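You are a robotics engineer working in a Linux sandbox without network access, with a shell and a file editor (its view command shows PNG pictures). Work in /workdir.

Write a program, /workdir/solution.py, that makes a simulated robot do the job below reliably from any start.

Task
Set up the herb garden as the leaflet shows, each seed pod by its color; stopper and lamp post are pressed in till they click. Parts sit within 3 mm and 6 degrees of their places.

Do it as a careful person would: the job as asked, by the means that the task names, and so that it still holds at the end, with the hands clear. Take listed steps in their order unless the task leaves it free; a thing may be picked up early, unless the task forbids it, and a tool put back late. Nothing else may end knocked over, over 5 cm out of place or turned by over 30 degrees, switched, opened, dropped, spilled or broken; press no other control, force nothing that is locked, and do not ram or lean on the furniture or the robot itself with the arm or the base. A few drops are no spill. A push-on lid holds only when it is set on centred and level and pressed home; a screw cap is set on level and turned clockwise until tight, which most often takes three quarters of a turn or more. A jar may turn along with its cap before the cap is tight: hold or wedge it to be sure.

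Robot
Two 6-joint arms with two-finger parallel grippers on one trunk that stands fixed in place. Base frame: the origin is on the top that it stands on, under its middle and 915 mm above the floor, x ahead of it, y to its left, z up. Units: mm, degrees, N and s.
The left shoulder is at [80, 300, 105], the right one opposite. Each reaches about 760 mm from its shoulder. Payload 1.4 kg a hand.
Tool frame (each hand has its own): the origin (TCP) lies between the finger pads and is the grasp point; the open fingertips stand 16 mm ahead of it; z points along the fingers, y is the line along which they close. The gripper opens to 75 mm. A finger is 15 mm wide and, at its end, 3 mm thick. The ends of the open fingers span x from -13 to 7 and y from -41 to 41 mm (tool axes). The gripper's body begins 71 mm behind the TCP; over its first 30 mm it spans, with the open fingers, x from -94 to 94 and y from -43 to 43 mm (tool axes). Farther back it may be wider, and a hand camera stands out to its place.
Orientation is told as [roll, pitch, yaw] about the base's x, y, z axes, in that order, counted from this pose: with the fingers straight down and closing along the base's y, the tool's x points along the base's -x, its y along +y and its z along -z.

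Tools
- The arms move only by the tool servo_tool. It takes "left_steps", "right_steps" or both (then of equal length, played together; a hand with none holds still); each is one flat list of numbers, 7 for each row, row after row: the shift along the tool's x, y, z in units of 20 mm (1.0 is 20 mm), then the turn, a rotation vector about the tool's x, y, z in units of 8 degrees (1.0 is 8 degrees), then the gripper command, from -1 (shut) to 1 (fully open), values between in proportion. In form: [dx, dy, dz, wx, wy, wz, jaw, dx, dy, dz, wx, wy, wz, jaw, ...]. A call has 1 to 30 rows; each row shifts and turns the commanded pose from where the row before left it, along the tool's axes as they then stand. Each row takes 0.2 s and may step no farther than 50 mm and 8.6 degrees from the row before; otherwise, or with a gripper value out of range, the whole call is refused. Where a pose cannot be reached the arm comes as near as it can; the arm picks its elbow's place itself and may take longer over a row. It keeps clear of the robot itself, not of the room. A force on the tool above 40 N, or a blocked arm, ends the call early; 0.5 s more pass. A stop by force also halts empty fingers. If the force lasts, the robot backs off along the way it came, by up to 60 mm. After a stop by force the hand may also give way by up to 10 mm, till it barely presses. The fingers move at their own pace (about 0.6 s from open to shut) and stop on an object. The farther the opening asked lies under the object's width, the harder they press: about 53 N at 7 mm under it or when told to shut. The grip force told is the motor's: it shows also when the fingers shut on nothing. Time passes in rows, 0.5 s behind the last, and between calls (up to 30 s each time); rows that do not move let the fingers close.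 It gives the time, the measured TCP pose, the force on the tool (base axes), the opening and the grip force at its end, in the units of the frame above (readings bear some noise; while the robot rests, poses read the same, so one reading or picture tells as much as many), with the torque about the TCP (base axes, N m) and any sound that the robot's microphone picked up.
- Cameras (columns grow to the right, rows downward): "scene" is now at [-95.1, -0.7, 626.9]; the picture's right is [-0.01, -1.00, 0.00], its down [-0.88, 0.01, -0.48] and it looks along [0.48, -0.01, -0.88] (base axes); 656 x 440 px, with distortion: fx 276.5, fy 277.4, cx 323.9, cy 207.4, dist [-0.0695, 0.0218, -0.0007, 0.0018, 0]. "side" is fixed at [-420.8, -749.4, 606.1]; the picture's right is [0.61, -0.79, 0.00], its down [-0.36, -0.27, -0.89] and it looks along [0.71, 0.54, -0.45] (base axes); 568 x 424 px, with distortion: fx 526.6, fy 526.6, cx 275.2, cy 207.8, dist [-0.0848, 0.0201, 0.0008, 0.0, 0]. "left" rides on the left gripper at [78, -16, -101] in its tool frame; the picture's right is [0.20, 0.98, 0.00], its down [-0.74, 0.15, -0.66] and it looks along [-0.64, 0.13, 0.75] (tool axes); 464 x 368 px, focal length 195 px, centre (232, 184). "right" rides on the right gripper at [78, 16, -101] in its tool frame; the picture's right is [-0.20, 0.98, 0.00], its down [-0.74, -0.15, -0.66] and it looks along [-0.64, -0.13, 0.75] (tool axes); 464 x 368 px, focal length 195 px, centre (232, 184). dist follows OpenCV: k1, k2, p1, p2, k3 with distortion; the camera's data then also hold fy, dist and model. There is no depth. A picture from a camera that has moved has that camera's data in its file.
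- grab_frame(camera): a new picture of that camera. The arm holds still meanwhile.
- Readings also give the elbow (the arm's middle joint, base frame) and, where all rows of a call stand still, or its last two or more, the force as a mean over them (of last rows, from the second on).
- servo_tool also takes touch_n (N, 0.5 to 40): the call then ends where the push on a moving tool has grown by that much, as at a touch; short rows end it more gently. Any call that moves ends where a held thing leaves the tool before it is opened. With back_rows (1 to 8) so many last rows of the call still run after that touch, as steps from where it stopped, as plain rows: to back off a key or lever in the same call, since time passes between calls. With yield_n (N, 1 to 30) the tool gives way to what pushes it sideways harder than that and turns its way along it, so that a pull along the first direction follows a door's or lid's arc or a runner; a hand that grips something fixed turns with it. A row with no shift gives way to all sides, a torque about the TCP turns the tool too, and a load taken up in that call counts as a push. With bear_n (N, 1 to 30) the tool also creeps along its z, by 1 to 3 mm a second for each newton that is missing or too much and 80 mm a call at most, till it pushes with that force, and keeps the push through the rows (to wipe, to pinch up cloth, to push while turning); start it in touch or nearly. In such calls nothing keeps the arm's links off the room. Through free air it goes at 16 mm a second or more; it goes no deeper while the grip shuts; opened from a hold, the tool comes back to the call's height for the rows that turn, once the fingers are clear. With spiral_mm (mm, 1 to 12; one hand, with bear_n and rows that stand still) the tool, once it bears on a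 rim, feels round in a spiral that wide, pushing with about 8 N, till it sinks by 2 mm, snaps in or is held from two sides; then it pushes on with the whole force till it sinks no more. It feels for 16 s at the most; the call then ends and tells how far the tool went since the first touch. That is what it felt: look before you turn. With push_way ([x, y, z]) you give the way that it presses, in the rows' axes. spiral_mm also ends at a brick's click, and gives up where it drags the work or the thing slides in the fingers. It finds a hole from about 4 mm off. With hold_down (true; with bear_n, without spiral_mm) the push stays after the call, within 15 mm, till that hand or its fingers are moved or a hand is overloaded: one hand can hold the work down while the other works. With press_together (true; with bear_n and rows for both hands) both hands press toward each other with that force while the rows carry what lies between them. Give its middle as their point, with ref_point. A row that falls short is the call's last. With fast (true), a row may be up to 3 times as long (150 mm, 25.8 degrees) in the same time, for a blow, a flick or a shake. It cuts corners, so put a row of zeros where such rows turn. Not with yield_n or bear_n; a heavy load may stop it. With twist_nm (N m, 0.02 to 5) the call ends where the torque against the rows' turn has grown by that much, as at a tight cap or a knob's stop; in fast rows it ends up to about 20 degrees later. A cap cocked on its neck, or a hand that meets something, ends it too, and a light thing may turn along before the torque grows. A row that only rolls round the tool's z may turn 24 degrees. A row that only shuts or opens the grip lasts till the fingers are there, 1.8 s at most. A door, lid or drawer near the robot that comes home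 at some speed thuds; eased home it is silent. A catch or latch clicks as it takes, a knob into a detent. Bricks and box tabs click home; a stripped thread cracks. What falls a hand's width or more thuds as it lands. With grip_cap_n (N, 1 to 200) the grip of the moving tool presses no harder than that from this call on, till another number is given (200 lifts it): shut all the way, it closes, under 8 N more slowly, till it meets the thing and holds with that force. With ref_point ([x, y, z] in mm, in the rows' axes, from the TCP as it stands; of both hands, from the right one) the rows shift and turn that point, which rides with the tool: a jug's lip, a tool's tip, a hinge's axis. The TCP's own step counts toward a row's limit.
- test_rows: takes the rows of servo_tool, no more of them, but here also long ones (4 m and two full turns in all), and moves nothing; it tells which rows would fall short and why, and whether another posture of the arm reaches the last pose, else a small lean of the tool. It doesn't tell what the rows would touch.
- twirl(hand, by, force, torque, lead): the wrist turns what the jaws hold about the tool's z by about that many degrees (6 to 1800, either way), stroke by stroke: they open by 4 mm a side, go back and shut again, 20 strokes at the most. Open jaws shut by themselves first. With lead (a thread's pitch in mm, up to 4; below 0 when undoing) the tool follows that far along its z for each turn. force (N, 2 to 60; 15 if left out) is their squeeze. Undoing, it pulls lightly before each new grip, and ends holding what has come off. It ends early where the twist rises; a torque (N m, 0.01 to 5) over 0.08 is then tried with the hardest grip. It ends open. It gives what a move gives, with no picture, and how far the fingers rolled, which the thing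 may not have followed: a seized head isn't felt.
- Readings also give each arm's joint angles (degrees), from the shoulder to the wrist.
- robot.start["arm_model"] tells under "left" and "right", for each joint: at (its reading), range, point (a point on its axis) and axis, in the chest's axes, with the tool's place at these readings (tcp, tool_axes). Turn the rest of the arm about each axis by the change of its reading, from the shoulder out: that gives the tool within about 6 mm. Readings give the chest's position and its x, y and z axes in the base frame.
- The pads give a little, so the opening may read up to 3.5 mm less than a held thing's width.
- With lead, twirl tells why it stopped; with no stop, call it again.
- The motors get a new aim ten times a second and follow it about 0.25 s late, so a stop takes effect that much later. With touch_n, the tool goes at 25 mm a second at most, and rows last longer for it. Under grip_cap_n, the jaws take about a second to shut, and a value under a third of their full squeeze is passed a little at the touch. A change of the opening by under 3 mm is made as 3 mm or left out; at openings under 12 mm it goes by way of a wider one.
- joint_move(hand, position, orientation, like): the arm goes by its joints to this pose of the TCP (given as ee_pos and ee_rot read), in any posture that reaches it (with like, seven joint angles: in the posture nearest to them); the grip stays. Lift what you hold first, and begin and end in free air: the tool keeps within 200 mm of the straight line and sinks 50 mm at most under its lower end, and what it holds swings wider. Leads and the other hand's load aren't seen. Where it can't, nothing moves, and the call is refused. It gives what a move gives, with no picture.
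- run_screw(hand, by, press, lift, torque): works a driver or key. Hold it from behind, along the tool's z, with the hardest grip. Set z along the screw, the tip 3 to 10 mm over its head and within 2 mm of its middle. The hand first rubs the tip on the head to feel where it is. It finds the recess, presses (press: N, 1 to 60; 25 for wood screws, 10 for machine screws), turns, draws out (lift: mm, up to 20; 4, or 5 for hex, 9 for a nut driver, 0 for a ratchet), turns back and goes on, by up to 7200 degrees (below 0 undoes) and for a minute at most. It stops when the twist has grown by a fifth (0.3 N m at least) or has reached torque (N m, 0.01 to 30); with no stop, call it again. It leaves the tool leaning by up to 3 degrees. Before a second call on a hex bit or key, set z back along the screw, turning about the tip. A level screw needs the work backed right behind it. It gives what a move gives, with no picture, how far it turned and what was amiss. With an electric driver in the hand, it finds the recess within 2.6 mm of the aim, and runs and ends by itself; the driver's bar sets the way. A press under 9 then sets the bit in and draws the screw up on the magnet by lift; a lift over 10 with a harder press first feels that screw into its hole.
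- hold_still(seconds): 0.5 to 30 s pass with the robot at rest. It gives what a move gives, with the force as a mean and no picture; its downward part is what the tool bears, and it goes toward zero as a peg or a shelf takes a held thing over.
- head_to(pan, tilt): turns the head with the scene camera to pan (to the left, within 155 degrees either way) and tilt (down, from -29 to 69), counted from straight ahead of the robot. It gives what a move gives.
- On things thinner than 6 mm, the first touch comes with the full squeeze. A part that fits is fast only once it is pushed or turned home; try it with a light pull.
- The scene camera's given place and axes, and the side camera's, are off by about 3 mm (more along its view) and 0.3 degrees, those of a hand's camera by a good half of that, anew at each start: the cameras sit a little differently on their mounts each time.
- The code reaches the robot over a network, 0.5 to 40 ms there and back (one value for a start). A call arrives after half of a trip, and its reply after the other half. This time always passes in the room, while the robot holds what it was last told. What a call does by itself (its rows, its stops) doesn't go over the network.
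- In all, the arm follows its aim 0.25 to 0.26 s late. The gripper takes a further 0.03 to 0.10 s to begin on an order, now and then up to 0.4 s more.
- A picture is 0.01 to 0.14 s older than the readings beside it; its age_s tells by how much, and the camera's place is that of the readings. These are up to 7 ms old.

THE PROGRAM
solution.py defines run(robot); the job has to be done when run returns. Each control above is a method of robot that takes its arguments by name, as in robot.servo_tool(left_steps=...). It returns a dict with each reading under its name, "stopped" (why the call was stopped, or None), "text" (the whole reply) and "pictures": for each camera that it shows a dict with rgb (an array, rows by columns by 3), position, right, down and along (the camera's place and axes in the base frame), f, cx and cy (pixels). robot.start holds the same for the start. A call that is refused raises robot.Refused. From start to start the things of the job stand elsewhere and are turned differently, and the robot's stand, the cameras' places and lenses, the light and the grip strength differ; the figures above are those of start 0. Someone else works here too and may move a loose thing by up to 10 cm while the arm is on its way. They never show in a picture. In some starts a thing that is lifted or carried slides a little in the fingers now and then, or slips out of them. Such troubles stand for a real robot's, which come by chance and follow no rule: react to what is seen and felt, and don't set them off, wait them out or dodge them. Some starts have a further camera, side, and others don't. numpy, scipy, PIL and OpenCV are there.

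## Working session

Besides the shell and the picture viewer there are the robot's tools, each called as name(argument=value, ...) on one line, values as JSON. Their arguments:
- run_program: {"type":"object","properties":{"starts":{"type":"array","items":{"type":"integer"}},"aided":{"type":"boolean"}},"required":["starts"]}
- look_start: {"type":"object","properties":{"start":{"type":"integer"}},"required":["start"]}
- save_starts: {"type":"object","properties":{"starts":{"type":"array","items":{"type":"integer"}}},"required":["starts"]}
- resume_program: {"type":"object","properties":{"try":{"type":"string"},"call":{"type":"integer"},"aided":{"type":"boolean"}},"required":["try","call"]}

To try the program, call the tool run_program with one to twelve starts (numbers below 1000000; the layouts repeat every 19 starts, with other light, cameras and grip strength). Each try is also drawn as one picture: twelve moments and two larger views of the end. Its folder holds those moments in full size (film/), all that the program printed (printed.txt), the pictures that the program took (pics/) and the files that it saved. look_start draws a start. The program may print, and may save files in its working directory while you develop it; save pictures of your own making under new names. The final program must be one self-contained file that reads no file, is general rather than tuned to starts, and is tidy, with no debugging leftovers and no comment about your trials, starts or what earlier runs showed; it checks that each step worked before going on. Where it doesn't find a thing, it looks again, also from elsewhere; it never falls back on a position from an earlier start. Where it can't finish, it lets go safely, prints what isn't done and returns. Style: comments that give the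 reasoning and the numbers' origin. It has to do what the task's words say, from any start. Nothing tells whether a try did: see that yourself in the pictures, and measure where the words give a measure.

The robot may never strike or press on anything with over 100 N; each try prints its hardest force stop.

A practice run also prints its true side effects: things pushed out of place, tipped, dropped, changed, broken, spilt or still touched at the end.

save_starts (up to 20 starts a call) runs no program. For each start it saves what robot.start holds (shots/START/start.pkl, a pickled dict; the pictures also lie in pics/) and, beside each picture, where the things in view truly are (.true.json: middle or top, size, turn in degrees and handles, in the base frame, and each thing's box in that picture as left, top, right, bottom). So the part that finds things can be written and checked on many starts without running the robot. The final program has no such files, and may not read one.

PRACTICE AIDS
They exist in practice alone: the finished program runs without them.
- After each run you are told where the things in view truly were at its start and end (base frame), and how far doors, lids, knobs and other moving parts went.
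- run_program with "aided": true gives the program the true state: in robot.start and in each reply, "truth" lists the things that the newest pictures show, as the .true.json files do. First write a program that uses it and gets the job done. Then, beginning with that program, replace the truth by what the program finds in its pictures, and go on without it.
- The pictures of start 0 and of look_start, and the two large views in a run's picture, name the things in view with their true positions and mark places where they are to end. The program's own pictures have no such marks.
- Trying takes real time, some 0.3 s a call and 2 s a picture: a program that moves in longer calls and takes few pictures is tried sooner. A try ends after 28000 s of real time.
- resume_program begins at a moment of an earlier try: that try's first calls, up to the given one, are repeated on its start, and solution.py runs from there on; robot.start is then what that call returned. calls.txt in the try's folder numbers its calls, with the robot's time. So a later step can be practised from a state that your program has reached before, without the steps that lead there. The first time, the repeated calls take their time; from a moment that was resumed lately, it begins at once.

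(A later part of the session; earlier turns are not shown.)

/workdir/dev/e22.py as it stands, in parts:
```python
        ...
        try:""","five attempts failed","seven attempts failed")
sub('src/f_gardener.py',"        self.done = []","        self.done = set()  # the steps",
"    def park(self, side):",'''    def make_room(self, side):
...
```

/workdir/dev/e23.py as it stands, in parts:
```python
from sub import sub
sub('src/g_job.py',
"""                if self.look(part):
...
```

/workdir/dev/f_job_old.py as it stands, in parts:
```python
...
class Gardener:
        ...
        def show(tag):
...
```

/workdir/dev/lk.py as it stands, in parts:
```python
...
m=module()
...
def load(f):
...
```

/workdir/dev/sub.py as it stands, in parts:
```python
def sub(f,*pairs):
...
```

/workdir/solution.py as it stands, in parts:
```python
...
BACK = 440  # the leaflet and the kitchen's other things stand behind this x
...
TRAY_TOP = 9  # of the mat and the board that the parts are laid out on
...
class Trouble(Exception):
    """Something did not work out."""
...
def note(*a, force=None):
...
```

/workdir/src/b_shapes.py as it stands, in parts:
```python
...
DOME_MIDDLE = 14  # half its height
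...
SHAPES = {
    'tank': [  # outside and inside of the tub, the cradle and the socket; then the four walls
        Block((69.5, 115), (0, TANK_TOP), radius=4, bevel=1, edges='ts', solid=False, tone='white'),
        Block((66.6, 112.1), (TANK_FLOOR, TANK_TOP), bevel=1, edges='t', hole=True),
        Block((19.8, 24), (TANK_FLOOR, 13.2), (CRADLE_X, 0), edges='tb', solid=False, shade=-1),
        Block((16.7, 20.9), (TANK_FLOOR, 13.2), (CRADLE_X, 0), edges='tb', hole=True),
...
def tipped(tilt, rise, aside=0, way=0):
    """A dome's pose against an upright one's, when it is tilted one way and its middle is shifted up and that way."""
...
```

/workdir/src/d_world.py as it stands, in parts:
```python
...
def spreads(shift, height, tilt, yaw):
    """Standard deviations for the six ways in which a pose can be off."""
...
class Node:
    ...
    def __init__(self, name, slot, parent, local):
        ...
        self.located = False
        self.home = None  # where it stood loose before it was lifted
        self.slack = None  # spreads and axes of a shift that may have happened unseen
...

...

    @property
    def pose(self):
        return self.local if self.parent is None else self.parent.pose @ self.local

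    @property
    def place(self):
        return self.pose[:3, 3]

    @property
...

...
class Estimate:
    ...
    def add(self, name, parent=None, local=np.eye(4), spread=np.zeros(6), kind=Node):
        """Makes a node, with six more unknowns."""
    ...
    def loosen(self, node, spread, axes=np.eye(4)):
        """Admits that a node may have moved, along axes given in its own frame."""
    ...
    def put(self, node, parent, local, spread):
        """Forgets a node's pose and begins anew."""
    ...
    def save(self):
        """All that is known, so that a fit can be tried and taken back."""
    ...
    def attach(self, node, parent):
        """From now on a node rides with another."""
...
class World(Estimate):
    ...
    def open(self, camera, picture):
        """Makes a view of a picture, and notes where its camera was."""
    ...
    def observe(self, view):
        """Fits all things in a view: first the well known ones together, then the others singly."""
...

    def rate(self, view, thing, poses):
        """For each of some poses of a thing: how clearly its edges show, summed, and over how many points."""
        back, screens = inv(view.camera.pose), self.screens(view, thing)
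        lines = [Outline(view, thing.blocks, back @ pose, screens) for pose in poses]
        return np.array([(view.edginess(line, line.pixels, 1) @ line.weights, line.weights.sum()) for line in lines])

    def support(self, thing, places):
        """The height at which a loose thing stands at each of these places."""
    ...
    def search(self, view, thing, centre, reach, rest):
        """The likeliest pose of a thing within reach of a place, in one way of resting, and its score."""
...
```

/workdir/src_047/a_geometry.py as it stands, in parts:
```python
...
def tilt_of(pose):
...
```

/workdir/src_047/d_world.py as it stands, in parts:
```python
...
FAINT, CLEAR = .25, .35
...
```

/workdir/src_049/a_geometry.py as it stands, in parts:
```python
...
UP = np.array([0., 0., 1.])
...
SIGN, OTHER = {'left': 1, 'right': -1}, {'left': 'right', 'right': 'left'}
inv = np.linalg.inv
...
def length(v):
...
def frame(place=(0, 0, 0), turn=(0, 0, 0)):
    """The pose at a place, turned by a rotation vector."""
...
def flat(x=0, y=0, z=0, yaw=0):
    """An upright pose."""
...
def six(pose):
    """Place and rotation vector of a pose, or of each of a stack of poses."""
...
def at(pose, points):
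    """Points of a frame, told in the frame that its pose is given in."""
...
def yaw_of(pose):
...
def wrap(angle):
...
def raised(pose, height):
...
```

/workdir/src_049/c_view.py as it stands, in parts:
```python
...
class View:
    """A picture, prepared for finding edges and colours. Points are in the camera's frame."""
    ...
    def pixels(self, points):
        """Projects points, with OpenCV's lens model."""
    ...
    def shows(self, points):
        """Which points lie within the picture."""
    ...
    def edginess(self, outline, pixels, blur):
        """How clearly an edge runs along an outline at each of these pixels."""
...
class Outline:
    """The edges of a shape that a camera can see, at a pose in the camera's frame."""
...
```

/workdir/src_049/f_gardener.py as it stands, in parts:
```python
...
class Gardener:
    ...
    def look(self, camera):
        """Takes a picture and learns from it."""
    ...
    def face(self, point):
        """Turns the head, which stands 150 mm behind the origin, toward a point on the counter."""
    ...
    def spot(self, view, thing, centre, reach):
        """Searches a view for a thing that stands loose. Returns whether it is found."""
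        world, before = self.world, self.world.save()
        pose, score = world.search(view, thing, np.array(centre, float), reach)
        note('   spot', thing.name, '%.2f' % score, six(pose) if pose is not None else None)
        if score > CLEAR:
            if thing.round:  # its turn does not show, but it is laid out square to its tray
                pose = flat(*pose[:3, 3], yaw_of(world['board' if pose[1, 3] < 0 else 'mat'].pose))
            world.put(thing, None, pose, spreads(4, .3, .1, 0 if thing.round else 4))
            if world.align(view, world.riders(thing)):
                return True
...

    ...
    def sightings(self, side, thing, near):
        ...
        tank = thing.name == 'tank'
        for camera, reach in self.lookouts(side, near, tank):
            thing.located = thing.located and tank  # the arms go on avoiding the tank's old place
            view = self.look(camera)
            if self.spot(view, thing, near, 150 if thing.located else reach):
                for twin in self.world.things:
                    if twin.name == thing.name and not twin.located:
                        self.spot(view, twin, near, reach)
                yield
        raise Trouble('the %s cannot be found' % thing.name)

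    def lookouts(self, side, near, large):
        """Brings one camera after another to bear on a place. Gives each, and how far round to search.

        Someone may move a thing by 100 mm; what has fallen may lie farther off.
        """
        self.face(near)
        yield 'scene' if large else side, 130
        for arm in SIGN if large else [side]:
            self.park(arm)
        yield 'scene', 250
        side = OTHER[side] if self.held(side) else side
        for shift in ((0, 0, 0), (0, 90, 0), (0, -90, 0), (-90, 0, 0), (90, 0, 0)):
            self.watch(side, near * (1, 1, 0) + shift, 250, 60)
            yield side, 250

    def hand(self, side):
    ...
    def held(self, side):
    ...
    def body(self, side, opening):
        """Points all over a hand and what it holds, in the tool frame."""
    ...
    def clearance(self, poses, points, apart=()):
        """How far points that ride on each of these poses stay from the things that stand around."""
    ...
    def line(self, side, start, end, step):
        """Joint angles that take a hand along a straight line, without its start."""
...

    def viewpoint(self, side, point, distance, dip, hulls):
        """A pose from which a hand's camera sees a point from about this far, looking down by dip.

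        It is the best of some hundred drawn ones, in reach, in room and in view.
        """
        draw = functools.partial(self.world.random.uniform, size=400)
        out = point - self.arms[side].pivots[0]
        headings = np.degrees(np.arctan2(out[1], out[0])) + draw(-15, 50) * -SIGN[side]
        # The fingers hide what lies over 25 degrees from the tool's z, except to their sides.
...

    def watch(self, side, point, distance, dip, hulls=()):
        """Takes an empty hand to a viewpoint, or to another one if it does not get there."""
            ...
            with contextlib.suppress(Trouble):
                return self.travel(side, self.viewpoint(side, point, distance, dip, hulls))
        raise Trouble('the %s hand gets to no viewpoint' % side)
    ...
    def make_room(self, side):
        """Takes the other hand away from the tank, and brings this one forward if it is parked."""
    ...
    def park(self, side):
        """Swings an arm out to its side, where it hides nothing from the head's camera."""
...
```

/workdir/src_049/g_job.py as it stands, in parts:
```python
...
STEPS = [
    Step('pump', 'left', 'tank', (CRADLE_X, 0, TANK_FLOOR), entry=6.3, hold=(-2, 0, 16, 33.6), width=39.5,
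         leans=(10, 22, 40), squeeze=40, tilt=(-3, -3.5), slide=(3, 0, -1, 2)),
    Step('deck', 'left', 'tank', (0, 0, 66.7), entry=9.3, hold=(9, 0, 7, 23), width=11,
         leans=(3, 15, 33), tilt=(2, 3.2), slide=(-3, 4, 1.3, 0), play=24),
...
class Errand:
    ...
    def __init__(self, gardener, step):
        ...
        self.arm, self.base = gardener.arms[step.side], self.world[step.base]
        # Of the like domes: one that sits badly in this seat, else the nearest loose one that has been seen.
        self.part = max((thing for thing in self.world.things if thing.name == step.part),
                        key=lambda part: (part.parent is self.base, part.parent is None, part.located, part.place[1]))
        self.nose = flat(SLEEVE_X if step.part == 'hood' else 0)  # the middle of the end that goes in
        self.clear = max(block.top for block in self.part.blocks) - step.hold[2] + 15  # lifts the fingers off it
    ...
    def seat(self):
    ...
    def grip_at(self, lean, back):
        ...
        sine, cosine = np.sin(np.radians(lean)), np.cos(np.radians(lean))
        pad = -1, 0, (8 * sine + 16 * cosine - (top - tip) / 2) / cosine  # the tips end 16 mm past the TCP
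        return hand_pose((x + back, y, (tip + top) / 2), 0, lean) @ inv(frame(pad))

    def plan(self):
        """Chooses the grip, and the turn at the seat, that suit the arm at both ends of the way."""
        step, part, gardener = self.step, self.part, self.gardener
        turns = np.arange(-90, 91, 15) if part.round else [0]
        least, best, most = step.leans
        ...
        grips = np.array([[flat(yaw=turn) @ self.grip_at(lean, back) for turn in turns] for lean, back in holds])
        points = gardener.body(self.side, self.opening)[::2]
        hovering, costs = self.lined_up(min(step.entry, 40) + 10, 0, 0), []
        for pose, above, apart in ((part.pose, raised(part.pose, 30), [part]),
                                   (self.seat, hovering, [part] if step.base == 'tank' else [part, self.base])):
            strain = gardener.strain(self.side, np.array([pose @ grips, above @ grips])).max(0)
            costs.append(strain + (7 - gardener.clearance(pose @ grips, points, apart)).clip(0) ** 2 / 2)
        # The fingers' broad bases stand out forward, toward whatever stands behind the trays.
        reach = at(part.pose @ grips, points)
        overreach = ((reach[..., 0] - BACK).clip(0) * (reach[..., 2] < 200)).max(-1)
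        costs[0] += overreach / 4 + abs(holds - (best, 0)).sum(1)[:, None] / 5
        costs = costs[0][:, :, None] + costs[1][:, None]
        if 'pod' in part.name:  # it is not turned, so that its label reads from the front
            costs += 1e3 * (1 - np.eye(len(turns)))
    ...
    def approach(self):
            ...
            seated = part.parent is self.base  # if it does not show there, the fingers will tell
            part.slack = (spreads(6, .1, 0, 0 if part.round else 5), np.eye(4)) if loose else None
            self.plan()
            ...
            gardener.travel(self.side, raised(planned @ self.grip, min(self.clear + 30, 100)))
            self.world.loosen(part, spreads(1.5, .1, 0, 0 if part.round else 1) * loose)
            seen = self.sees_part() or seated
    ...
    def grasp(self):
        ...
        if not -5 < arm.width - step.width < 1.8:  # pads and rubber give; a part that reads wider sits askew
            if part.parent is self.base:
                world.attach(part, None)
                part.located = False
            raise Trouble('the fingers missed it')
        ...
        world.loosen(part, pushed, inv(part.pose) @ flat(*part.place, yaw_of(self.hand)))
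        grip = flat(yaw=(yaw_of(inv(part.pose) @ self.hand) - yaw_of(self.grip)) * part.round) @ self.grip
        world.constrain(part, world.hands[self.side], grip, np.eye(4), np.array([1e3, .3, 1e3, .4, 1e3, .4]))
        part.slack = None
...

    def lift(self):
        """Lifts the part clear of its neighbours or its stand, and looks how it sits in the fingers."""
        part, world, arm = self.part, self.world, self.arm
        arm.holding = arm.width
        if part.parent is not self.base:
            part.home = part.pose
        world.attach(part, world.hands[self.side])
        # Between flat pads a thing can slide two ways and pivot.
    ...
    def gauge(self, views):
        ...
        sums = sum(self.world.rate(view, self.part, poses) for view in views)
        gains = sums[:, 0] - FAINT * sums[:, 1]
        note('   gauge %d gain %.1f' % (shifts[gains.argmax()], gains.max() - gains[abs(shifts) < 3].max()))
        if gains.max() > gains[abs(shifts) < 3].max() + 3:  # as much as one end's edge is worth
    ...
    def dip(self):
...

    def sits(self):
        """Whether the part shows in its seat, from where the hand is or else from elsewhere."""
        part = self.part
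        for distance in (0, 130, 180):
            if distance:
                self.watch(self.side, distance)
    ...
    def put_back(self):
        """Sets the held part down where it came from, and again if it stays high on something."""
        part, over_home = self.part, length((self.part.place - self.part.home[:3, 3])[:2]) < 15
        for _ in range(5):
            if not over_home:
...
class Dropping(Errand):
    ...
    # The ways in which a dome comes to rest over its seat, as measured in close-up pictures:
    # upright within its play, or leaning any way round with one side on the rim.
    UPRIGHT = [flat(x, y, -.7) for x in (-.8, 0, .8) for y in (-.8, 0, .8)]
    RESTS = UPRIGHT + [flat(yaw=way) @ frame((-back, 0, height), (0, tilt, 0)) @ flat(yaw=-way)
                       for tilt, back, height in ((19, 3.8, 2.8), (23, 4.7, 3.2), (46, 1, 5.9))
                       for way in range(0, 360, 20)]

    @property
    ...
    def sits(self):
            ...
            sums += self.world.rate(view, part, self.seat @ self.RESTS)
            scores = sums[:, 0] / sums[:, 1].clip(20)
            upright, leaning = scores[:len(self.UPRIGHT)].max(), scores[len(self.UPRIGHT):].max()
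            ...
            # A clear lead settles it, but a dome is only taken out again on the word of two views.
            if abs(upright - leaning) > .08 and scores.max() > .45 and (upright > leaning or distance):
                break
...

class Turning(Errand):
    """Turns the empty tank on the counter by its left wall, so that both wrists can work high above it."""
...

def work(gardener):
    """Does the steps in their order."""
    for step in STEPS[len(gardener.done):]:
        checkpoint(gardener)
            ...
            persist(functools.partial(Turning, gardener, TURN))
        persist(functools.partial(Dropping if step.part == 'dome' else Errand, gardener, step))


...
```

```bash
cd /workdir && cat > dev/t98.py <<'E'
# attitude poll on recorded looks
import sys,time; sys.path.insert(0,'dev')
from lk import *
from multiprocessing import Pool
import os
R=pickle.load(open('dev/t94.pkl','rb'))
K=[(0,0,0)]+[(t,r,w) for t,r in((90,1),(121,2),(172,0)) for w in range(0,360,15)]
def prep(job):
    k,c,tilt=job
    try: g,cam,pic,truth=load(k)
    except Exception as e: return None
    w=g.world; c=np.array(c,float)
    for t in w.things:
        if t.name=='dome' and t.located and m.length(t.place-c)<45: t.located=False
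    d=next((t for t in w.things if t.name=='dome' and not t.located),None)
    if d is None: return
    m._out=None; m.note=lambda *a,**k:None
    v=w.open(cam,pic); w.observe(v); p=m.at(m.inv(v.camera.pose),c)
    if not v.shows(p) or m.length(p)>230: return
    pose,s=w.search(v,d,c,14,np.eye(4))
    if pose is None or s<.4: return
    return k,tilt,c,pose,{a:b for a,b in pic.items()},v.camera.pose,w.screens(v,d),s
if __name__=='__main__':
    jobs=[];seen={}
    for r in R:
        if r[5][2]<27 or r[5][2]==85:
            key=(r[0],r[3],r[5]); seen[key]=seen.get(key,0)+1
            if seen[key]<=8: jobs.append(('%s:%d'%(r[0],r[1]),r[5],r[3]))
    for run in sorted(glob.glob('runs/048*')+glob.glob('runs/043*')):
        run=run[5:]; L=open('runs/%s/out.txt'%run).read().split('\n'); n=0
        for i,l in enumerate(L):
            if l.startswith('== dome'):
                looks=[x.split()[1] for x in L[i:i+25] if x.split()[:1]==['look']][:2]; n+=1
                k=looks[n%2]; T=pickle.load(open('runs/%s/lk/%s.pkl'%(run,k),'rb'))[3]
                D=[t for t in T if 'dome' in t['name'] and t['centre'][2]==23 and t['tilt']<3]
                if D and n<5: jobs.append(('%s:%s'%(run,k),max(D,key=lambda t:t['centre'][1])['centre'],0))
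    P=[p for p in Pool(2).imap(prep,jobs) if p]; pickle.dump(P,open('dev/t98.pkl','wb')); print(len(P))
E
timeout 500 python dev/t98.py && cat > dev/t99.py <<'E'
import sys,time; sys.path.insert(0,'dev')
from lk import *
import collections,itertools
P=pickle.load(open('dev/t98.pkl','rb'))
K=[(0,0,0)]+[(t,r,w) for t,r in((90,1),(121,2),(172,0)) for w in range(0,360,15)]
S=np.array(list(itertools.product(np.arange(-9,9.1,.75),np.arange(-9,9.1,.75),[0])))
out=[]
for k,tilt,c,pose,pic,eye,screens,s in P:
    v=m.View(pic); rows=[]
    for t,r,wy in K:
        p=m.flat(*pose[:3,3])@m.tipped(t,r,0,wy); line=m.Outline(v,m.SHAPES['dome'],m.inv(eye)@p,screens)
        px=line.pixels+np.moveaxis(line.motion[...,:3]@(S@p[:3,:3]).T,-1,0)
        e=v.edginess(line,px,1)@line.weights; rows.append((e.max(),line.weights.sum(),*S[e.argmax()][:2]))
    out.append((k,tilt,np.array(rows)))
pickle.dump(out,open('dev/t99.pkl','wb'))
cls=lambda t:0 if t<40 else 90 if t<105 else 121 if t<140 else 172
for c in (.15,.25,.35,None):
    C=collections.Counter()
    for k,tilt,rows in out:
        g=rows[:,0]-c*rows[:,1] if c else rows[:,0]/rows[:,1].clip(20); C[cls(tilt),K[g.argmax()][0]]+=1
    print(c,sorted(C.items()))
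T=np.array([k[0] for k in K])
for k,tilt,rows in out:
    g=rows[:,0]/rows[:,1].clip(20)
    if tilt or K[g.argmax()][0]: print(k,tilt,K[g.argmax()],[round(g[T==t].max(),2) for t in (0,90,121,172)])
E
python dev/t99.py | cut -c1-160
```

```text
139
0.15 [((0, 0), 66), ((0, 172), 22), ((90, 90), 2), ((90, 121), 3), ((121, 121), 5), ((172, 0), 6), ((172, 90), 1), ((172, 121), 1), ((172, 172), 33)]
0.25 [((0, 0), 84), ((0, 172), 4), ((90, 90), 2), ((90, 121), 3), ((121, 121), 5), ((172, 0), 15), ((172, 172), 26)]
0.35 [((0, 0), 88), ((90, 0), 1), ((90, 90), 4), ((121, 121), 5), ((172, 0), 26), ((172, 121), 1), ((172, 172), 14)]
None [((0, 0), 88), ((90, 0), 2), ((90, 90), 3), ((121, 121), 5), ((172, 0), 30), ((172, 90), 10), ((172, 121), 1)]
038_start122:523 172 (0, 0, 0) [np.float64(0.58), np.float64(0.52), np.float64(0.47), np.float64(0.49)]
038_start122:525 172 (0, 0, 0) [np.float64(0.58), np.float64(0.52), np.float64(0.47), np.float64(0.48)]
038_start122:527 172 (0, 0, 0) [np.float64(0.6), np.float64(0.51), np.float64(0.43), np.float64(0.51)]
038_start122:529 172 (0, 0, 0) [np.float64(0.55), np.float64(0.47), np.float64(0.44), np.float64(0.44)]
038_start122:533 172 (0, 0, 0) [np.float64(0.55), np.float64(0.53), np.float64(0.47), np.float64(0.51)]
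038_start122:574 172 (0, 0, 0) [np.float64(0.55), np.float64(0.51), np.float64(0.42), np.float64(0.51)]
038_start122:576 172 (0, 0, 0) [np.float64(0.5), np.float64(0.46), np.float64(0.42), np.float64(0.45)]
038_start122:580 175 (0, 0, 0) [np.float64(0.56), np.float64(0.56), np.float64(0.45), np.float64(0.51)]
038_start122:623 90 (90, 1, 210) [np.float64(0.31), np.float64(0.53), np.float64(0.44), np.float64(0.27)]
038_start122:625 90 (90, 1, 210) [np.float64(0.31), np.float64(0.53), np.float64(0.45), np.float64(0.28)]
038_start122:627 90 (0, 0, 0) [np.float64(0.54), np.float64(0.53), np.float64(0.5), np.float64(0.37)]
038_start122:629 90 (90, 1, 195) [np.float64(0.49), np.float64(0.49), np.float64(0.47), np.float64(0.35)]
038_start122:633 90 (0, 0, 0) [np.float64(0.53), np.float64(0.53), np.float64(0.52), np.float64(0.38)]
038_start123:360 172 (0, 0, 0) [np.float64(0.64), np.float64(0.62), np.float64(0.6), np.float64(0.52)]
038_start123:362 172 (0, 0, 0) [np.float64(0.64), np.float64(0.6), np.float64(0.53), np.float64(0.52)]
038_start123:366 172 (0, 0, 0) [np.float64(0.62), np.float64(0.54), np.float64(0.46), np.float64(0.5)]
038_start123:368 172 (0, 0, 0) [np.float64(0.64), np.float64(0.62), np.float64(0.6), np.float64(0.51)]
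038_start123:436 172 (0, 0, 0) [np.float64(0.56), np.float64(0.53), np.float64(0.51), np.float64(0.48)]
038_start123:438 172 (0, 0, 0) [np.float64(0.61), np.float64(0.6), np.float64(0.6), np.float64(0.55)]
038_start123:445 172 (121, 2, 210) [np.float64(0.58), np.float64(0.61), np.float64(0.63), np.float64(0.54)]
038_start123:534 178 (0, 0, 0) [np.float64(0.64), np.float64(0.6), np.float64(0.53), np.float64(0.55)]
038_start123:574 172 (0, 0, 0) [np.float64(0.55), np.float64(0.52), np.float64(0.42), np.float64(0.5)]
038_start123:576 172 (0, 0, 0) [np.float64(0.5), np.float64(0.48), np.float64(0.44), np.float64(0.45)]
038_start123:581 174 (0, 0, 0) [np.float64(0.59), np.float64(0.58), np.float64(0.51), np.float64(0.48)]
038_start123:621 172 (90, 1, 180) [np.float64(0.6), np.float64(0.6), np.float64(0.54), np.float64(0.57)]
038_start123:623 172 (0, 0, 0) [np.float64(0.62), np.float64(0.6), np.float64(0.6), np.float64(0.56)]
038_start123:627 178 (90, 1, 180) [np.float64(0.69), np.float64(0.71), np.float64(0.54), np.float64(0.59)]
038_start123:670 172 (0, 0, 0) [np.float64(0.59), np.float64(0.55), np.float64(0.52), np.float64(0.54)]
038_start123:672 172 (0, 0, 0) [np.float64(0.61), np.float64(0.58), np.float64(0.48), np.float64(0.53)]
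038_start123:676 171 (90, 1, 180) [np.float64(0.65), np.float64(0.67), np.float64(0.53), np.float64(0.59)]
038_start128:330 121 (121, 2, 0) [np.float64(0.51), np.float64(0.49), np.float64(0.51), np.float64(0.38)]
038_start128:332 121 (121, 2, 0) [np.float64(0.4), np.float64(0.38), np.float64(0.49), np.float64(0.25)]
038_start128:336 121 (121, 2, 0) [np.float64(0.31), np.float64(0.36), np.float64(0.51), np.float64(0.25)]
038_start128:338 121 (121, 2, 0) [np.float64(0.44), np.float64(0.45), np.float64(0.47), np.float64(0.32)]
038_start128:426 120 (121, 2, 345) [np.float64(0.46), np.float64(0.51), np.float64(0.65), np.float64(0.33)]
041_start200:377 172 (0, 0, 0) [np.float64(0.62), np.float64(0.59), np.float64(0.55), np.float64(0.55)]
041_start200:383 172 (0, 0, 0) [np.float64(0.6), np.float64(0.54), np.float64(0.56), np.float64(0.59)]
041_start209:482 172 (0, 0, 0) [np.float64(0.71), np.float64(0.68), np.float64(0.69), np.float64(0.65)]
041_start209:488 172 (0, 0, 0) [np.float64(0.67), np.float64(0.61), np.float64(0.65), np.float64(0.62)]
041_start209:497 172 (0, 0, 0) [np.float64(0.68), np.float64(0.66), np.float64(0.45), np.float64(0.58)]
041_start209:499 172 (0, 0, 0) [np.float64(0.69), np.float64(0.67), np.float64(0.5), np.float64(0.58)]
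041_start209:508 172 (0, 0, 0) [np.float64(0.67), np.float64(0.66), np.float64(0.48), np.float64(0.58)]
048_start226:390 172 (90, 1, 195) [np.float64(0.67), np.float64(0.7), np.float64(0.55), np.float64(0.67)]
048_start226:392 172 (90, 1, 195) [np.float64(0.66), np.float64(0.68), np.float64(0.65), np.float64(0.65)]
048_start226:396 177 (90, 1, 180) [np.float64(0.71), np.float64(0.71), np.float64(0.55), np.float64(0.62)]
048_start226:449 172 (90, 1, 195) [np.float64(0.67), np.float64(0.68), np.float64(0.57), np.float64(0.67)]
048_start226:451 172 (90, 1, 195) [np.float64(0.66), np.float64(0.67), np.float64(0.62), np.float64(0.67)]
048_start226:455 176 (90, 1, 180) [np.float64(0.66), np.float64(0.71), np.float64(0.57), np.float64(0.59)]
048_start226:502 172 (0, 0, 0) [np.float64(0.69), np.float64(0.67), np.float64(0.57), np.float64(0.68)]
048_start226:504 172 (0, 0, 0) [np.float64(0.69), np.float64(0.65), np.float64(0.66), np.float64(0.66)]
048_start226:508 172 (90, 1, 180) [np.float64(0.69), np.float64(0.69), np.float64(0.54), np.float64(0.6)]
```

```bash
cd /workdir && cat > dev/t100.py <<'E'
import sys,time; sys.path.insert(0,'dev')
from lk import *
P={p[0]:p for p in pickle.load(open('dev/t98.pkl','rb'))}; O={o[0]:o for o in pickle.load(open('dev/t99.pkl','rb'))}
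K=[(0,0,0)]+[(t,r,w) for t,r in((90,1),(121,2),(172,0)) for w in range(0,360,15)]; T=np.array([k[0] for k in K])
ks=['038_start123:627','048_start226:455','038_start122:533','038_start122:633']+[k for k in P if P[k][1]==0][1:40:20]
tiles=[]
for k in ks:
    _,tilt,c,pose,pic,eye,screens,s=P[k]; v=m.View(pic); rows=O[k][2]; g=rows[:,0]/rows[:,1].clip(20)
    u=v.pixels(m.at(m.inv(eye),m.at(pose,14*m.UP))).round().astype(int); Z=4
    for t in (None,0,172 if tilt!=90 else 90):
        im=cv2.resize(cv2.getRectSubPix(pic['rgb'],(71,71),(float(u[0]),float(u[1])))[:,:,::-1],None,fx=Z,fy=Z,interpolation=cv2.INTER_CUBIC)
        if t is not None:
            i=np.flatnonzero(T==t)[g[T==t].argmax()]; p=m.flat(*pose[:3,3]+[*rows[i,2:],0])@m.tipped(K[i][0],K[i][1],0,K[i][2])
            for q in m.Outline(v,m.SHAPES['dome'],m.inv(eye)@p,screens).pixels: cv2.circle(im,tuple(np.round(((q-u+35+.5)*Z-.5)*16).astype(int)),20,(255,0,255),-1,cv2.LINE_AA,4)
        tiles.append(im[::-1,::-1])
g,cam,pic,truth=load('038_start122:651')
cv2.imwrite('v/a.png',np.vstack([np.hstack(tiles[i:i+6]) for i in range(0,len(tiles),6)]))
E
python dev/t100.py && echo ok
```

```text
ok
```

View /workdir/v/a.png

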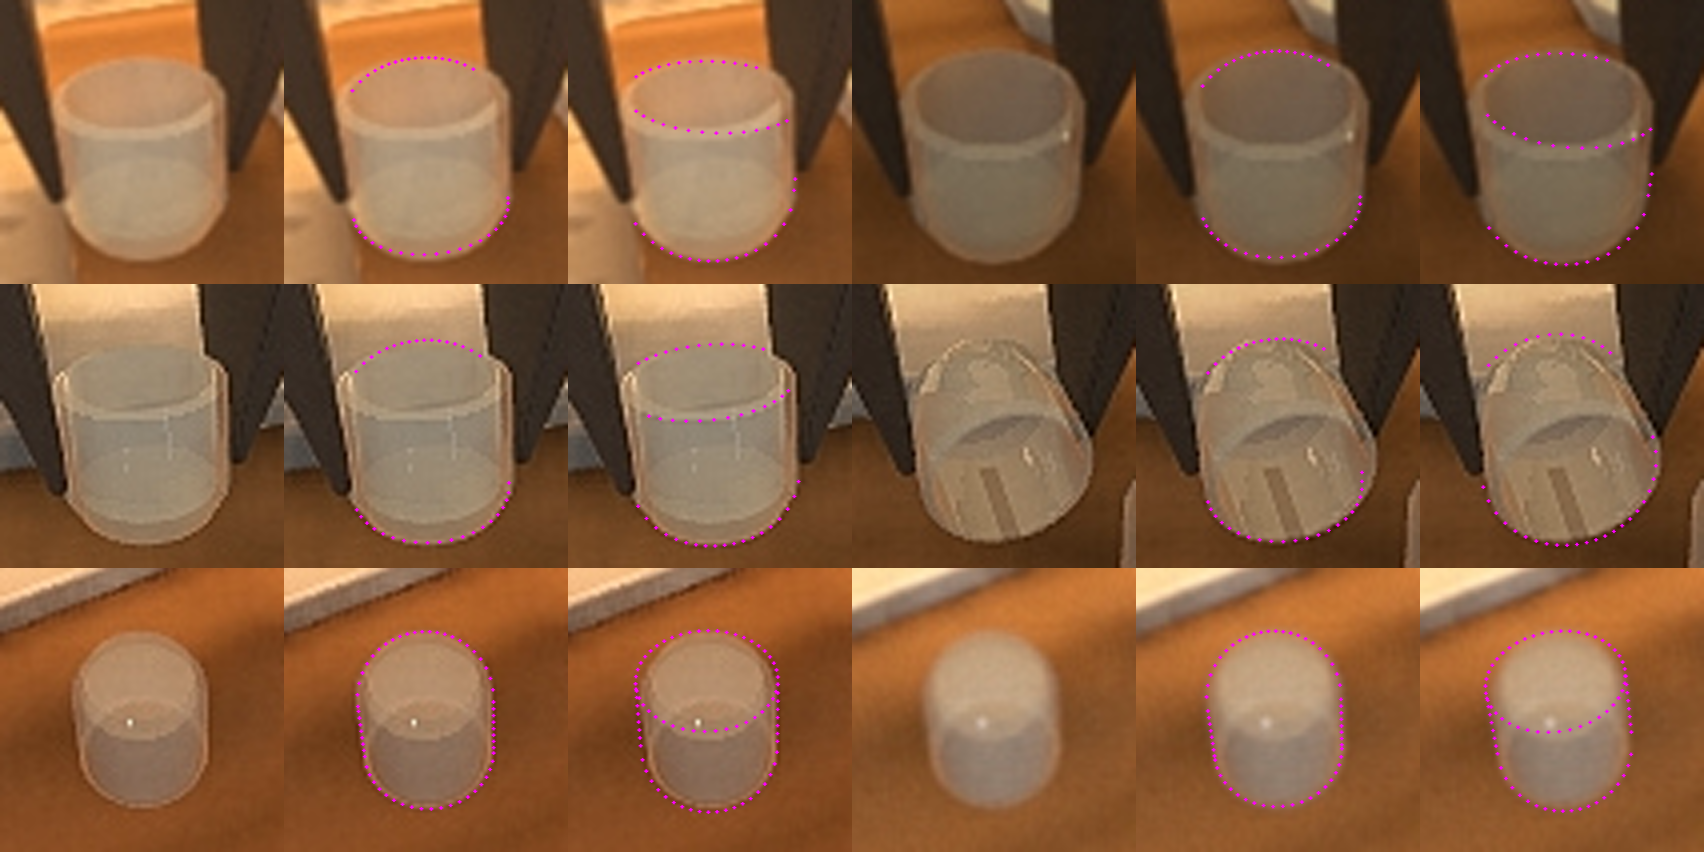

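```bash
cd /workdir && cat > /tmp/ed2.py <<'E'
from sub import sub
sub('src/d_world.py',
'''    def rate(self, view, thing, poses):
        """For each of some poses of a thing: how clearly its edges show, summed, and over how many points."""
        back, screens = inv(view.camera.pose), self.screens(view, thing)
        lines = [Outline(view, thing.blocks, back @ pose, screens) for pose in poses]
        return np.array([(view.edginess(line, line.pixels, 1) @ line.weights, line.weights.sum()) for line in lines])
''','''    def rate(self, view, thing, poses, shifts=np.zeros(3)):
        """For each pose of a thing and each small shift: how clearly its edges show, summed, and over how many points."""
        back, screens, sums = inv(view.camera.pose), self.screens(view, thing), []
        for pose in poses:
            line = Outline(view, thing.blocks, back @ pose, screens)
            pixels = view.pixels(at(back, at(pose, line.points) + shifts[..., None, :]))
            sums.append(np.broadcast_arrays(view.edginess(line, pixels, 1) @ line.weights, line.weights.sum()))
        return np.swapaxes(sums, 0, 1)
''',
'''    @property
    def lineage(self):''','''    @property
    def level(self):
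        """Level axes at its origin, in its own frame."""
        return inv(self.pose) @ flat(*self.place, yaw_of(self.pose))

    @property
    def lineage(self):''',
"self.home = None  # where it stood loose before it was lifted","self.home = None  # once it has been lifted: where it can be set down again")
sub('src/f_gardener.py',
'''        """Searches a view for a thing that stands loose. Returns whether it is found."""
        world, before = self.world, self.world.save()
        pose, score = world.search(view, thing, np.array(centre, float), reach)
''','''        """Searches a view for a loose thing. Returns whether it is found."""
        world, before = self.world, self.world.save()
        rests = [np.eye(4)] + [tipped(90, 1)] * (thing.name == 'dome' and thing.home is not None)
        pose, score = max((world.search(view, thing, np.array(centre, float), reach, rest) for rest in rests),
                          key=lambda found: found[1])
''',
'''            if thing.round:  # its turn does not show, but it is laid out square to its tray
''','''            if thing.round and thing.home is None:  # its turn does not show, but it is laid out square to its tray
''',
'''            world.put(thing, None, pose, spreads(4, .3, .1, 0 if thing.round else 4))
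''','''            world.put(thing, None, pose, spreads(0, 0, .1, 0 if thing.round else 4))
            world.loosen(thing, spreads(4, .3, 0, 0), thing.level)
''',
'''        for camera, reach in self.lookouts(side, near, tank):
            thing.located = thing.located and tank  # the arms go on avoiding the tank's old place
            view = self.look(camera)
            if self.spot(view, thing, near, 150 if thing.located else reach):
                for twin in self.world.things:
                    if twin.name == thing.name and not twin.located:
                        self.spot(view, twin, near, reach)
''','''        for camera, centre, reach in self.lookouts(side, near, tank):
            thing.located = thing.located and tank  # the arms go on avoiding the tank's old place
            view = self.look(camera)
            if self.spot(view, thing, centre, 150 if thing.located else reach):
                for twin in self.world.things:
                    if twin.name == thing.name and not twin.located:
                        self.spot(view, twin, centre, reach)
''',
'''        """Brings one camera after another to bear on a place. Gives each, and how far round to search.

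        Someone may move a thing by 100 mm; what has fallen may lie farther off.
        """
        self.face(near)
        yield 'scene' if large else side, 130
        for arm in SIGN if large else [side]:
            self.park(arm)
        yield 'scene', 250
''','''        """Brings one camera after another to bear on a place. Gives each, and where and how far round to search.

        Someone may move a thing by 100 mm; what has fallen may lie anywhere on the counter.
        """
        self.face(near)
        yield 'scene' if large else side, near, 130
        for arm in SIGN if large else [side]:
            self.park(arm)
        yield 'scene', near, 250
''',
'''            yield side, 250
''','''            yield side, near, 250
        for y, x in itertools.product((-170, -370, -570, 170, 370, 570), (230, 390)):
            side = 'left' if y > 0 else 'right'
            if not self.held(side):
                self.make_room(side)
                self.watch(side, np.array([x, y, 0.]), 250, 60)
                yield side, (x, y, 0), 150
''',
'''    def viewpoint(self, side, point, distance, dip, hulls):
        """A pose from which a hand's camera sees a point from about this far, looking down by dip.
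''','''    def viewpoint(self, side, point, distance, dip, hulls, veers):
        """A pose from which a hand's camera sees a point from about this far, looking down by dip.

        The hand's heading veers inward from the arm's by an angle within the given bounds.''',
'''
        It is the best of some hundred drawn ones, in reach, in room and in view.''','''
        The pose is the best of some hundred drawn ones, in reach, in room and in view.''',
"draw(-15, 50) * -SIGN[side]","draw(*veers) * -SIGN[side]",
"def watch(self, side, point, distance, dip, hulls=()):","def watch(self, side, point, distance, dip, hulls=(), veers=(-15, 50)):",
"self.viewpoint(side, point, distance, dip, hulls))","self.viewpoint(side, point, distance, dip, hulls, veers))")
sub('src/g_job.py',
'''        # Of the like domes: one that sits badly in this seat, else the nearest loose one that has been seen.
        self.part = max((thing for thing in self.world.things if thing.name == step.part),
                        key=lambda part: (part.parent is self.base, part.parent is None, part.located, part.place[1]))
''','''        # Of the like domes: the one in this seat, else a loose one that has gone astray, else the nearest that shows.
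        self.part = max((thing for thing in self.world.things if thing.name == step.part), key=lambda part: (
            part.parent is self.base, part.parent is None, part.home is not None, part.located, part.place[1]))
''',
'''        pad = -1, 0, (8 * sine + 16 * cosine - (top - tip) / 2) / cosine  # the tips end 16 mm past the TCP
''','''        # The tips end 16 mm past the TCP, from 8 mm on one side of the pads' middle to 2 mm on the other.
        pad = -1, 0, (max(8 * sine, -2 * sine) + 16 * cosine - (top - tip) / 2) / cosine
''',
'''    def plan(self):
        """Chooses the grip, and''','''    def awkward(self, poses, above, apart):
        """A cost for poses of the hand that the arm reaches badly, or that leave it under 7 mm of room."""
        points = self.gardener.body(self.side, self.opening)[::2]
        strain = self.gardener.strain(self.side, np.array([poses, above])).max(0)
        return strain + (7 - self.gardener.clearance(poses, points, apart)).clip(0) ** 2 / 2

    def overreach(self, poses):
        """A cost for poses in which the fingers' broad bases stand out toward what stands behind the trays."""
        points = at(poses, self.gardener.body(self.side, self.opening)[::2])
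        return ((points[..., 0] - BACK).clip(0) * (points[..., 2] < 200)).max(-1) / 4

    def plan(self):
        """Chooses the grip, and''',
'''        step, part, gardener = self.step, self.part, self.gardener
        turns =''','''        step, part = self.step, self.part
        turns =''',
'''        points = gardener.body(self.side, self.opening)[::2]
        hovering, costs = self.lined_up(min(step.entry, 40) + 10, 0, 0), []
        for pose, above, apart in ((part.pose, raised(part.pose, 30), [part]),
                                   (self.seat, hovering, [part] if step.base == 'tank' else [part, self.base])):
            strain = gardener.strain(self.side, np.array([pose @ grips, above @ grips])).max(0)
            costs.append(strain + (7 - gardener.clearance(pose @ grips, points, apart)).clip(0) ** 2 / 2)
        # The fingers' broad bases stand out forward, toward whatever stands behind the trays.
        reach = at(part.pose @ grips, points)
        overreach = ((reach[..., 0] - BACK).clip(0) * (reach[..., 2] < 200)).max(-1)
        costs[0] += overreach / 4 + abs(holds - (best, 0)).sum(1)[:, None] / 5
        costs = costs[0][:, :, None] + costs[1][:, None]
''','''        taking = self.awkward(part.pose @ grips, raised(part.pose, 30) @ grips, [part])
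        taking += self.overreach(part.pose @ grips) + abs(holds - (best, 0)).sum(1)[:, None] / 5
        giving = self.awkward(self.seat @ grips, self.lined_up(min(step.entry, 40) + 10, 0, 0) @ grips,
                              [part] if step.base == 'tank' else [part, self.base])
        costs = taking[:, :, None] + giving[:, None]
''',
"0 if part.round else 5), np.eye(4)) if loose else None","0 if part.round else 5), part.level) if loose else None",
"0 if part.round else 1) * loose)","0 if part.round else 1) * loose, part.level)",
'''            if part.parent is self.base:
                world.attach(part, None)
''','''            if part.parent is self.base and arm.width < step.width / 2:  # the seat is empty
                world.attach(part, None)
''',
'''        grip = flat(yaw=(yaw_of(inv(part.pose) @ self.hand) - yaw_of(self.grip)) * part.round) @ self.grip
''','''        turn = yaw_of(inv(part.pose) @ self.hand @ inv(self.grip))
        grip = flat(yaw=turn * part.round) @ self.grip
''',
'''        gains = sums[:, 0] - FAINT * sums[:, 1]
''','''        gains = sums[0] - FAINT * sums[1]
''',
'''        part, over_home = self.part, length((self.part.place - self.part.home[:3, 3])[:2]) < 15
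''','''        part = self.part
        over_home = length(np.delete(six(inv(part.home) @ part.pose), 2)) < 15
''',
'''    # upright within its play, or leaning any way round with one side on the rim.
    UPRIGHT = [flat(x, y, -.7) for x in (-.8, 0, .8) for y in (-.8, 0, .8)]
    RESTS = UPRIGHT + [flat(yaw=way) @ frame((-back, 0, height), (0, tilt, 0)) @ flat(yaw=-way)
                       for tilt, back, height in ((19, 3.8, 2.8), (23, 4.7, 3.2), (46, 1, 5.9))
                       for way in range(0, 360, 20)]
''','''    # upright within its play, or any way round leaning on the rim, lying across it or upside down.
    UPRIGHT = [flat(x, y, -.7) for x in (-.8, 0, .8) for y in (-.8, 0, .8)]
    TIPPED = (19, 2, .8), (23, 2.1, .8), (46, 1.6, 9), (66, 4.5, 5), (90, 1.5), (102, 1.5), (172, -.5)
    RESTS = UPRIGHT + [tipped(*rest, way=way) for rest in TIPPED for way in range(0, 360, 20)]
''',
'''    def lift(self):
        leaning = self.part.parent is self.base
        super().lift()
        if leaning:  # its tilt in the fingers is hard to see, so it is set down and gripped anew
            raise Trouble('it has to be stood upright first')

''','',
'''    def sits(self):
        """Tries all rests on the pictures. A lean toward a camera hardly shows, so in doubt the hands take turns."""
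        gardener, part, sums = self.gardener, self.part, 0
        for side, distance in ((self.side, 0), (OTHER[self.side], 130), (self.side, 130), (OTHER[self.side], 180)):
''','''    def sits(self, first=0):
        """Tries all rests on the pictures. A lean toward a camera hardly shows, so in doubt the hands take turns.

        The first view is from this distance, or else from where the hand is.
        """
        gardener, part, sums = self.gardener, self.part, 0
        for turn, (side, distance) in enumerate(zip([self.side, OTHER[self.side]] * 2, (first, 130, 130, 180))):
''',
"scores = sums[:, 0] / sums[:, 1].clip(20)","scores = sums[0] / sums[1].clip(20)",
"(upright > leaning or distance):","(upright > leaning or turn):",
'''class Turning(Errand):''','''class Righting(Dropping):
    """Takes a dome that has been tipped or thrown to the board, and turns it toward upright on the way.

    Low over the board the hand can lean through 75 degrees, between the fingers' bases and the camera.
    A dome falls upright from about 40 degrees, so a lying one takes one round and an inverted one two.
    """

    LEANS, HEADINGS = np.arange(-30, 46, 7.5), np.arange(-135, 136, 15)
    # On a flat top a dome rests on its foot, or any way round on its side, its shoulder or its head.
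    LOOSE = [np.eye(4)] + [tipped(*rest, way=way) for rest in ((90, 1), (121, 2), (172, 0)) for way in range(0, 360, 15)]
    SPOTS = [(x, y, TRAY_TOP) for x in (-90, -60) for y in range(-100, 101, 40)]  # on the board, where the pods stood

    def __init__(self, gardener, step):
        super().__init__(gardener, step)
        self.goal = None  # the hand's pose for setting the dome down, as far as its turn goes, and the spot

    @property
    def middle(self):
        return at(self.part.pose, DOME_MIDDLE * UP)

    def examine(self):
        """Finds how a loose dome rests. Returns whether it shows.

        Either way up its outline is much the same, but then at another place, so three sides are pooled.
        """
        gardener, world, part, sums = self.gardener, self.world, self.part, 0
        self.side = 'left' if self.middle[1] > 170 else 'right'  # the hand that reaches it better
        self.arm, self.eyes = gardener.arms[self.side], [self.side]
        gardener.make_room(self.side)
        shifts = np.mgrid[-12:13, -12:13, :1].reshape(3, -1).T
        for veer in (0, -50, 50):
            gardener.watch(self.side, self.middle, 130, 40, veers=(veer - 15, veer + 15))
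            part.located = False
            view = gardener.look(self.side)
            if not veer:
                if not gardener.spot(view, part, self.middle, 70):
                    return False
                stand = flat(*self.middle[:2], *world.support(part, self.middle[None]))
            sums += world.rate(view, part, stand @ self.LOOSE, shifts)
            part.located = True
        scores = sums[0] / sums[1].clip(60)
        rest, shift = np.unravel_index(scores.argmax(), scores.shape)
        world.put(part, None, flat(*shifts[shift]) @ stand @ self.LOOSE[rest], spreads(1, 1, 0, 0))
        note('   examined tilt %.0f way %d' % (tilt_of(part.pose), (rest - 1) % 24 * 15), self.middle, shifts[shift], [round(float(scores[a:b].max()), 2) for a, b in ((0, 1), (1, 25), (25, 49), (49, 73))])
        self.show('examined')
        return scores.max() > CLEAR

    def pitches(self):
        """For each heading: how far the dome is tilted forward, and how far to the side."""
        forward, aside, up = np.array([self.part.pose[:3, 2] @ flat(yaw=heading)[:3, :3] for heading in self.HEADINGS]).T
        return np.degrees([np.arctan2(forward, up), np.arcsin(aside)])

    def plan(self):
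        """Chooses a grip across the dome's axis, and a spot and a lean that leave the dome the most upright."""
        part, axis = self.part, self.part.pose[:3, 2]
        grips = np.array([[flat(yaw=heading) @ self.grip_at(lean, 0) for lean in self.LEANS]
                          for heading in self.HEADINGS])
        # The pads are to meet the straight wall, whose middle lies 4 mm toward the open end, and to spare a pod's rim.
        x, y, z = self.middle - 4 * axis
        hands = flat(x, y, max(z - 18, self.seat[2, 3] - 1 if part.parent else -5)) @ grips
        pitches, skews = self.pitches()
        taking = self.awkward(hands, raised(hands, 30), [part, self.base] if part.parent else [part])
        taking += self.overreach(hands) + skews[:, None] ** 2 / 25
        spots = at(self.world['board'].pose, np.array(self.SPOTS))
        ends = np.array([flat(*spot) @ grips[1::2] for spot in spots])
        others = np.array([thing.place for thing in self.world.known if thing is not part and thing.name != 'board'])
        crowding = (90 - length(spots[:, None] - others).min(1)).clip(0) / 4  # it may roll a little
        giving = (self.awkward(ends, raised(ends, 35), [part]) + crowding[:, None, None]).reshape(-1, len(self.LEANS))
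        tilts = abs(wrap(pitches[:, None, None] + self.LEANS[:, None] - self.LEANS))
        costs = taking[..., None] + giving.min(0) + tilts / 3
        heading, lean, last = np.unravel_index(costs.argmin(), costs.shape)
        self.grip = inv(part.pose) @ hands[heading, lean]
        self.goal = ends.reshape(-1, len(self.LEANS), 4, 4)[giving[:, last].argmin(), last]
        note('   plan cost %.1f take %.1f heading %d lean %d -> %d tilt %d' % (costs.min(), taking[heading, lean], self.HEADINGS[heading], self.LEANS[lean], self.LEANS[last], tilts[heading, lean, last]), self.goal[:3, 3])

    def lift(self):
        """Lifts the dome, and makes the chosen spot its home, with its lowest point just over the board."""
        part = self.part
        super().lift()
        part.slack = None  # a tipped dome is fitted less surely than the fingers hold it
        pose = self.goal @ part.local
        upward = abs(pose[2, 2])
        height = TRAY_TOP + 1 + DOME_MIDDLE * upward + part.radius * np.sqrt(1 - upward ** 2)
        part.home = raised(pose, height - at(pose, DOME_MIDDLE * UP)[2])

    def run(self):
        """Looks how the dome rests, and does one round unless it is in its seat or ready to be taken there."""
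        gardener, part = self.gardener, self.part
        if part.parent is self.base:
            if self.sits(130):
                gardener.done.add(self.step)
                return
        else:
            sightings = gardener.sightings(self.side, part, self.middle)
            while not (part.located and self.examine()):
                next(sightings)
            if part.pose[2, 2] > .99 and self.side == self.step.side and part.place[2] < 2 * TRAY_TOP:
                part.home = None
                return
        gardener.make_room(self.side)
        if self.side != self.step.side:
            gardener.park(self.step.side)  # it would rest right over the board
        self.grasp()
        self.lift()
        self.abandon()


class Turning(Errand):''',
'''def work(gardener):
    """Does the steps in their order."""
''','''def dome_errand(gardener, step):
    """A dome that has been handled before may rest any way up."""
    errand = Dropping(gardener, step)
    return errand if errand.part.home is None else Righting(gardener, step)


def cover(gardener, step):
    """Gets a dome upright into a pod, in as many rounds as that takes."""
    for _ in range(12):
        persist(functools.partial(dome_errand, gardener, step))
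        if step in gardener.done:
            return
    raise Trouble('a dome keeps tipping over')


def inspect_domes(gardener):
    """A dome that meets its rim may jolt the deck and tip the others, so all are looked at once more."""
    for _ in range(4):
        upset = [step for step in STEPS if step.part == 'dome' and not Dropping(gardener, step).sits(130)]
        if not upset:
            return
        gardener.done -= set(upset)
        for step in upset:
            print('The dome on the %s has been upset.' % step.base)
            note('!! UPSET', step.base)
            cover(gardener, step)


def work(gardener):
    """Does the steps in their order."""
''',
'''        persist(functools.partial(Dropping if step.part == 'dome' else Errand, gardener, step))
''','''        if step.part == 'post':  # the last chance to reach all domes
            inspect_domes(gardener)
        if step.part == 'dome':
            cover(gardener, step)
        else:
            persist(functools.partial(Errand, gardener, step))
''')
E
PYTHONPATH=/workdir/dev python /tmp/ed2.py && grep -n "rate(" src/*.py && python build.py final && awk 'length>120' solution.py; grep -n "def viewpoint" -A8 src/f_gardener.py; grep -n "def at" -A6 src/a_geometry.py; cat build.py
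```

```text
src/b_shapes.py:25:        for quarter, corner in enumerate(self.core * [(1, 1, 0), (-1, 1, 0), (-1, -1, 0), (1, -1, 0)]):
src/d_world.py:320:                for i, (line, (slope, places, strengths)) in enumerate(zip(lines, matches)):
src/d_world.py:349:        motions = [line.motion @ root[7 * i:7 * i + 6] for i, line in enumerate(lines)]
src/d_world.py:371:    def rate(self, view, thing, poses, shifts=np.zeros(3)):
src/g_job.py:266:        sums = sum(self.world.rate(view, self.part, poses) for view in views)
src/g_job.py:540:        for turn, (side, distance) in enumerate(zip([self.side, OTHER[self.side]] * 2, (first, 130, 130, 180))):
src/g_job.py:547:            sums += self.world.rate(view, part, self.seat @ self.RESTS)
src/g_job.py:598:            sums += world.rate(view, part, stand @ self.LOOSE, shifts)
2093 lines
        """For each pose of a thing and each small shift: how clearly its edges show, summed, and over how many points."""
    LOOSE = [np.eye(4)] + [tipped(*rest, way=way) for rest in ((90, 1), (121, 2), (172, 0)) for way in range(0, 360, 15)]
        forward, aside, up = np.array([self.part.pose[:3, 2] @ flat(yaw=heading)[:3, :3] for heading in self.HEADINGS]).T
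208:    def viewpoint(self, side, point, distance, dip, hulls, veers):
209-        """A pose from which a hand's camera sees a point from about this far, looking down by dip.
210-
211-        The hand's heading veers inward from the arm's by an angle within the given bounds.
212-        The pose is the best of some hundred drawn ones, in reach, in room and in view.
213-        """
214-        draw = functools.partial(self.world.random.uniform, size=400)
215-        out = point - self.arms[side].pivots[0]
216-        headings = np.degrees(np.arctan2(out[1], out[0])) + draw(*veers) * -SIGN[side]
72:def at(pose, points):
73-    """Points of a frame, told in the frame that its pose is given in."""
74-    points = np.asarray(points, float)
75-    moved = points @ np.swapaxes(pose[..., :3, :3], -1, -2)
76-    return moved + (pose[..., None, :3, 3] if points.ndim > 1 else pose[..., :3, 3])
77-
78-
#!/usr/bin/env python
# build.py [final] [stop=N] [resume=RUN:CALL]
import sys,glob,re
opt=dict(a.split('=') if '=' in a else (a,1) for a in sys.argv[1:])
s=''.join(open(f).read() for f in sorted(glob.glob('/workdir/src/[a-z]_*.py')))
if 'final' in opt:
    s=''.join(l for l in s.splitlines(True) if not re.match(r'\s*(note|checkpoint|self\.show)\(',l))
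else:
    res=None
    if 'resume' in opt:
        r,c=opt['resume'].split(':');res=glob.glob('/workdir/runs/%s*'%r)[0]+'/state_%s.pkl'%c
    s+=open('/workdir/dev/hook.py').read()+'STOP=%s\nRESUME=%r\n'%(opt.get('stop'),res)
    if 'exp' in opt: s+=open('/workdir/dev/%s.py'%opt['exp']).read()
open('/workdir/solution.py','w').write(s);compile(s,'solution.py','exec');print(len(s.splitlines()),'lines')
```

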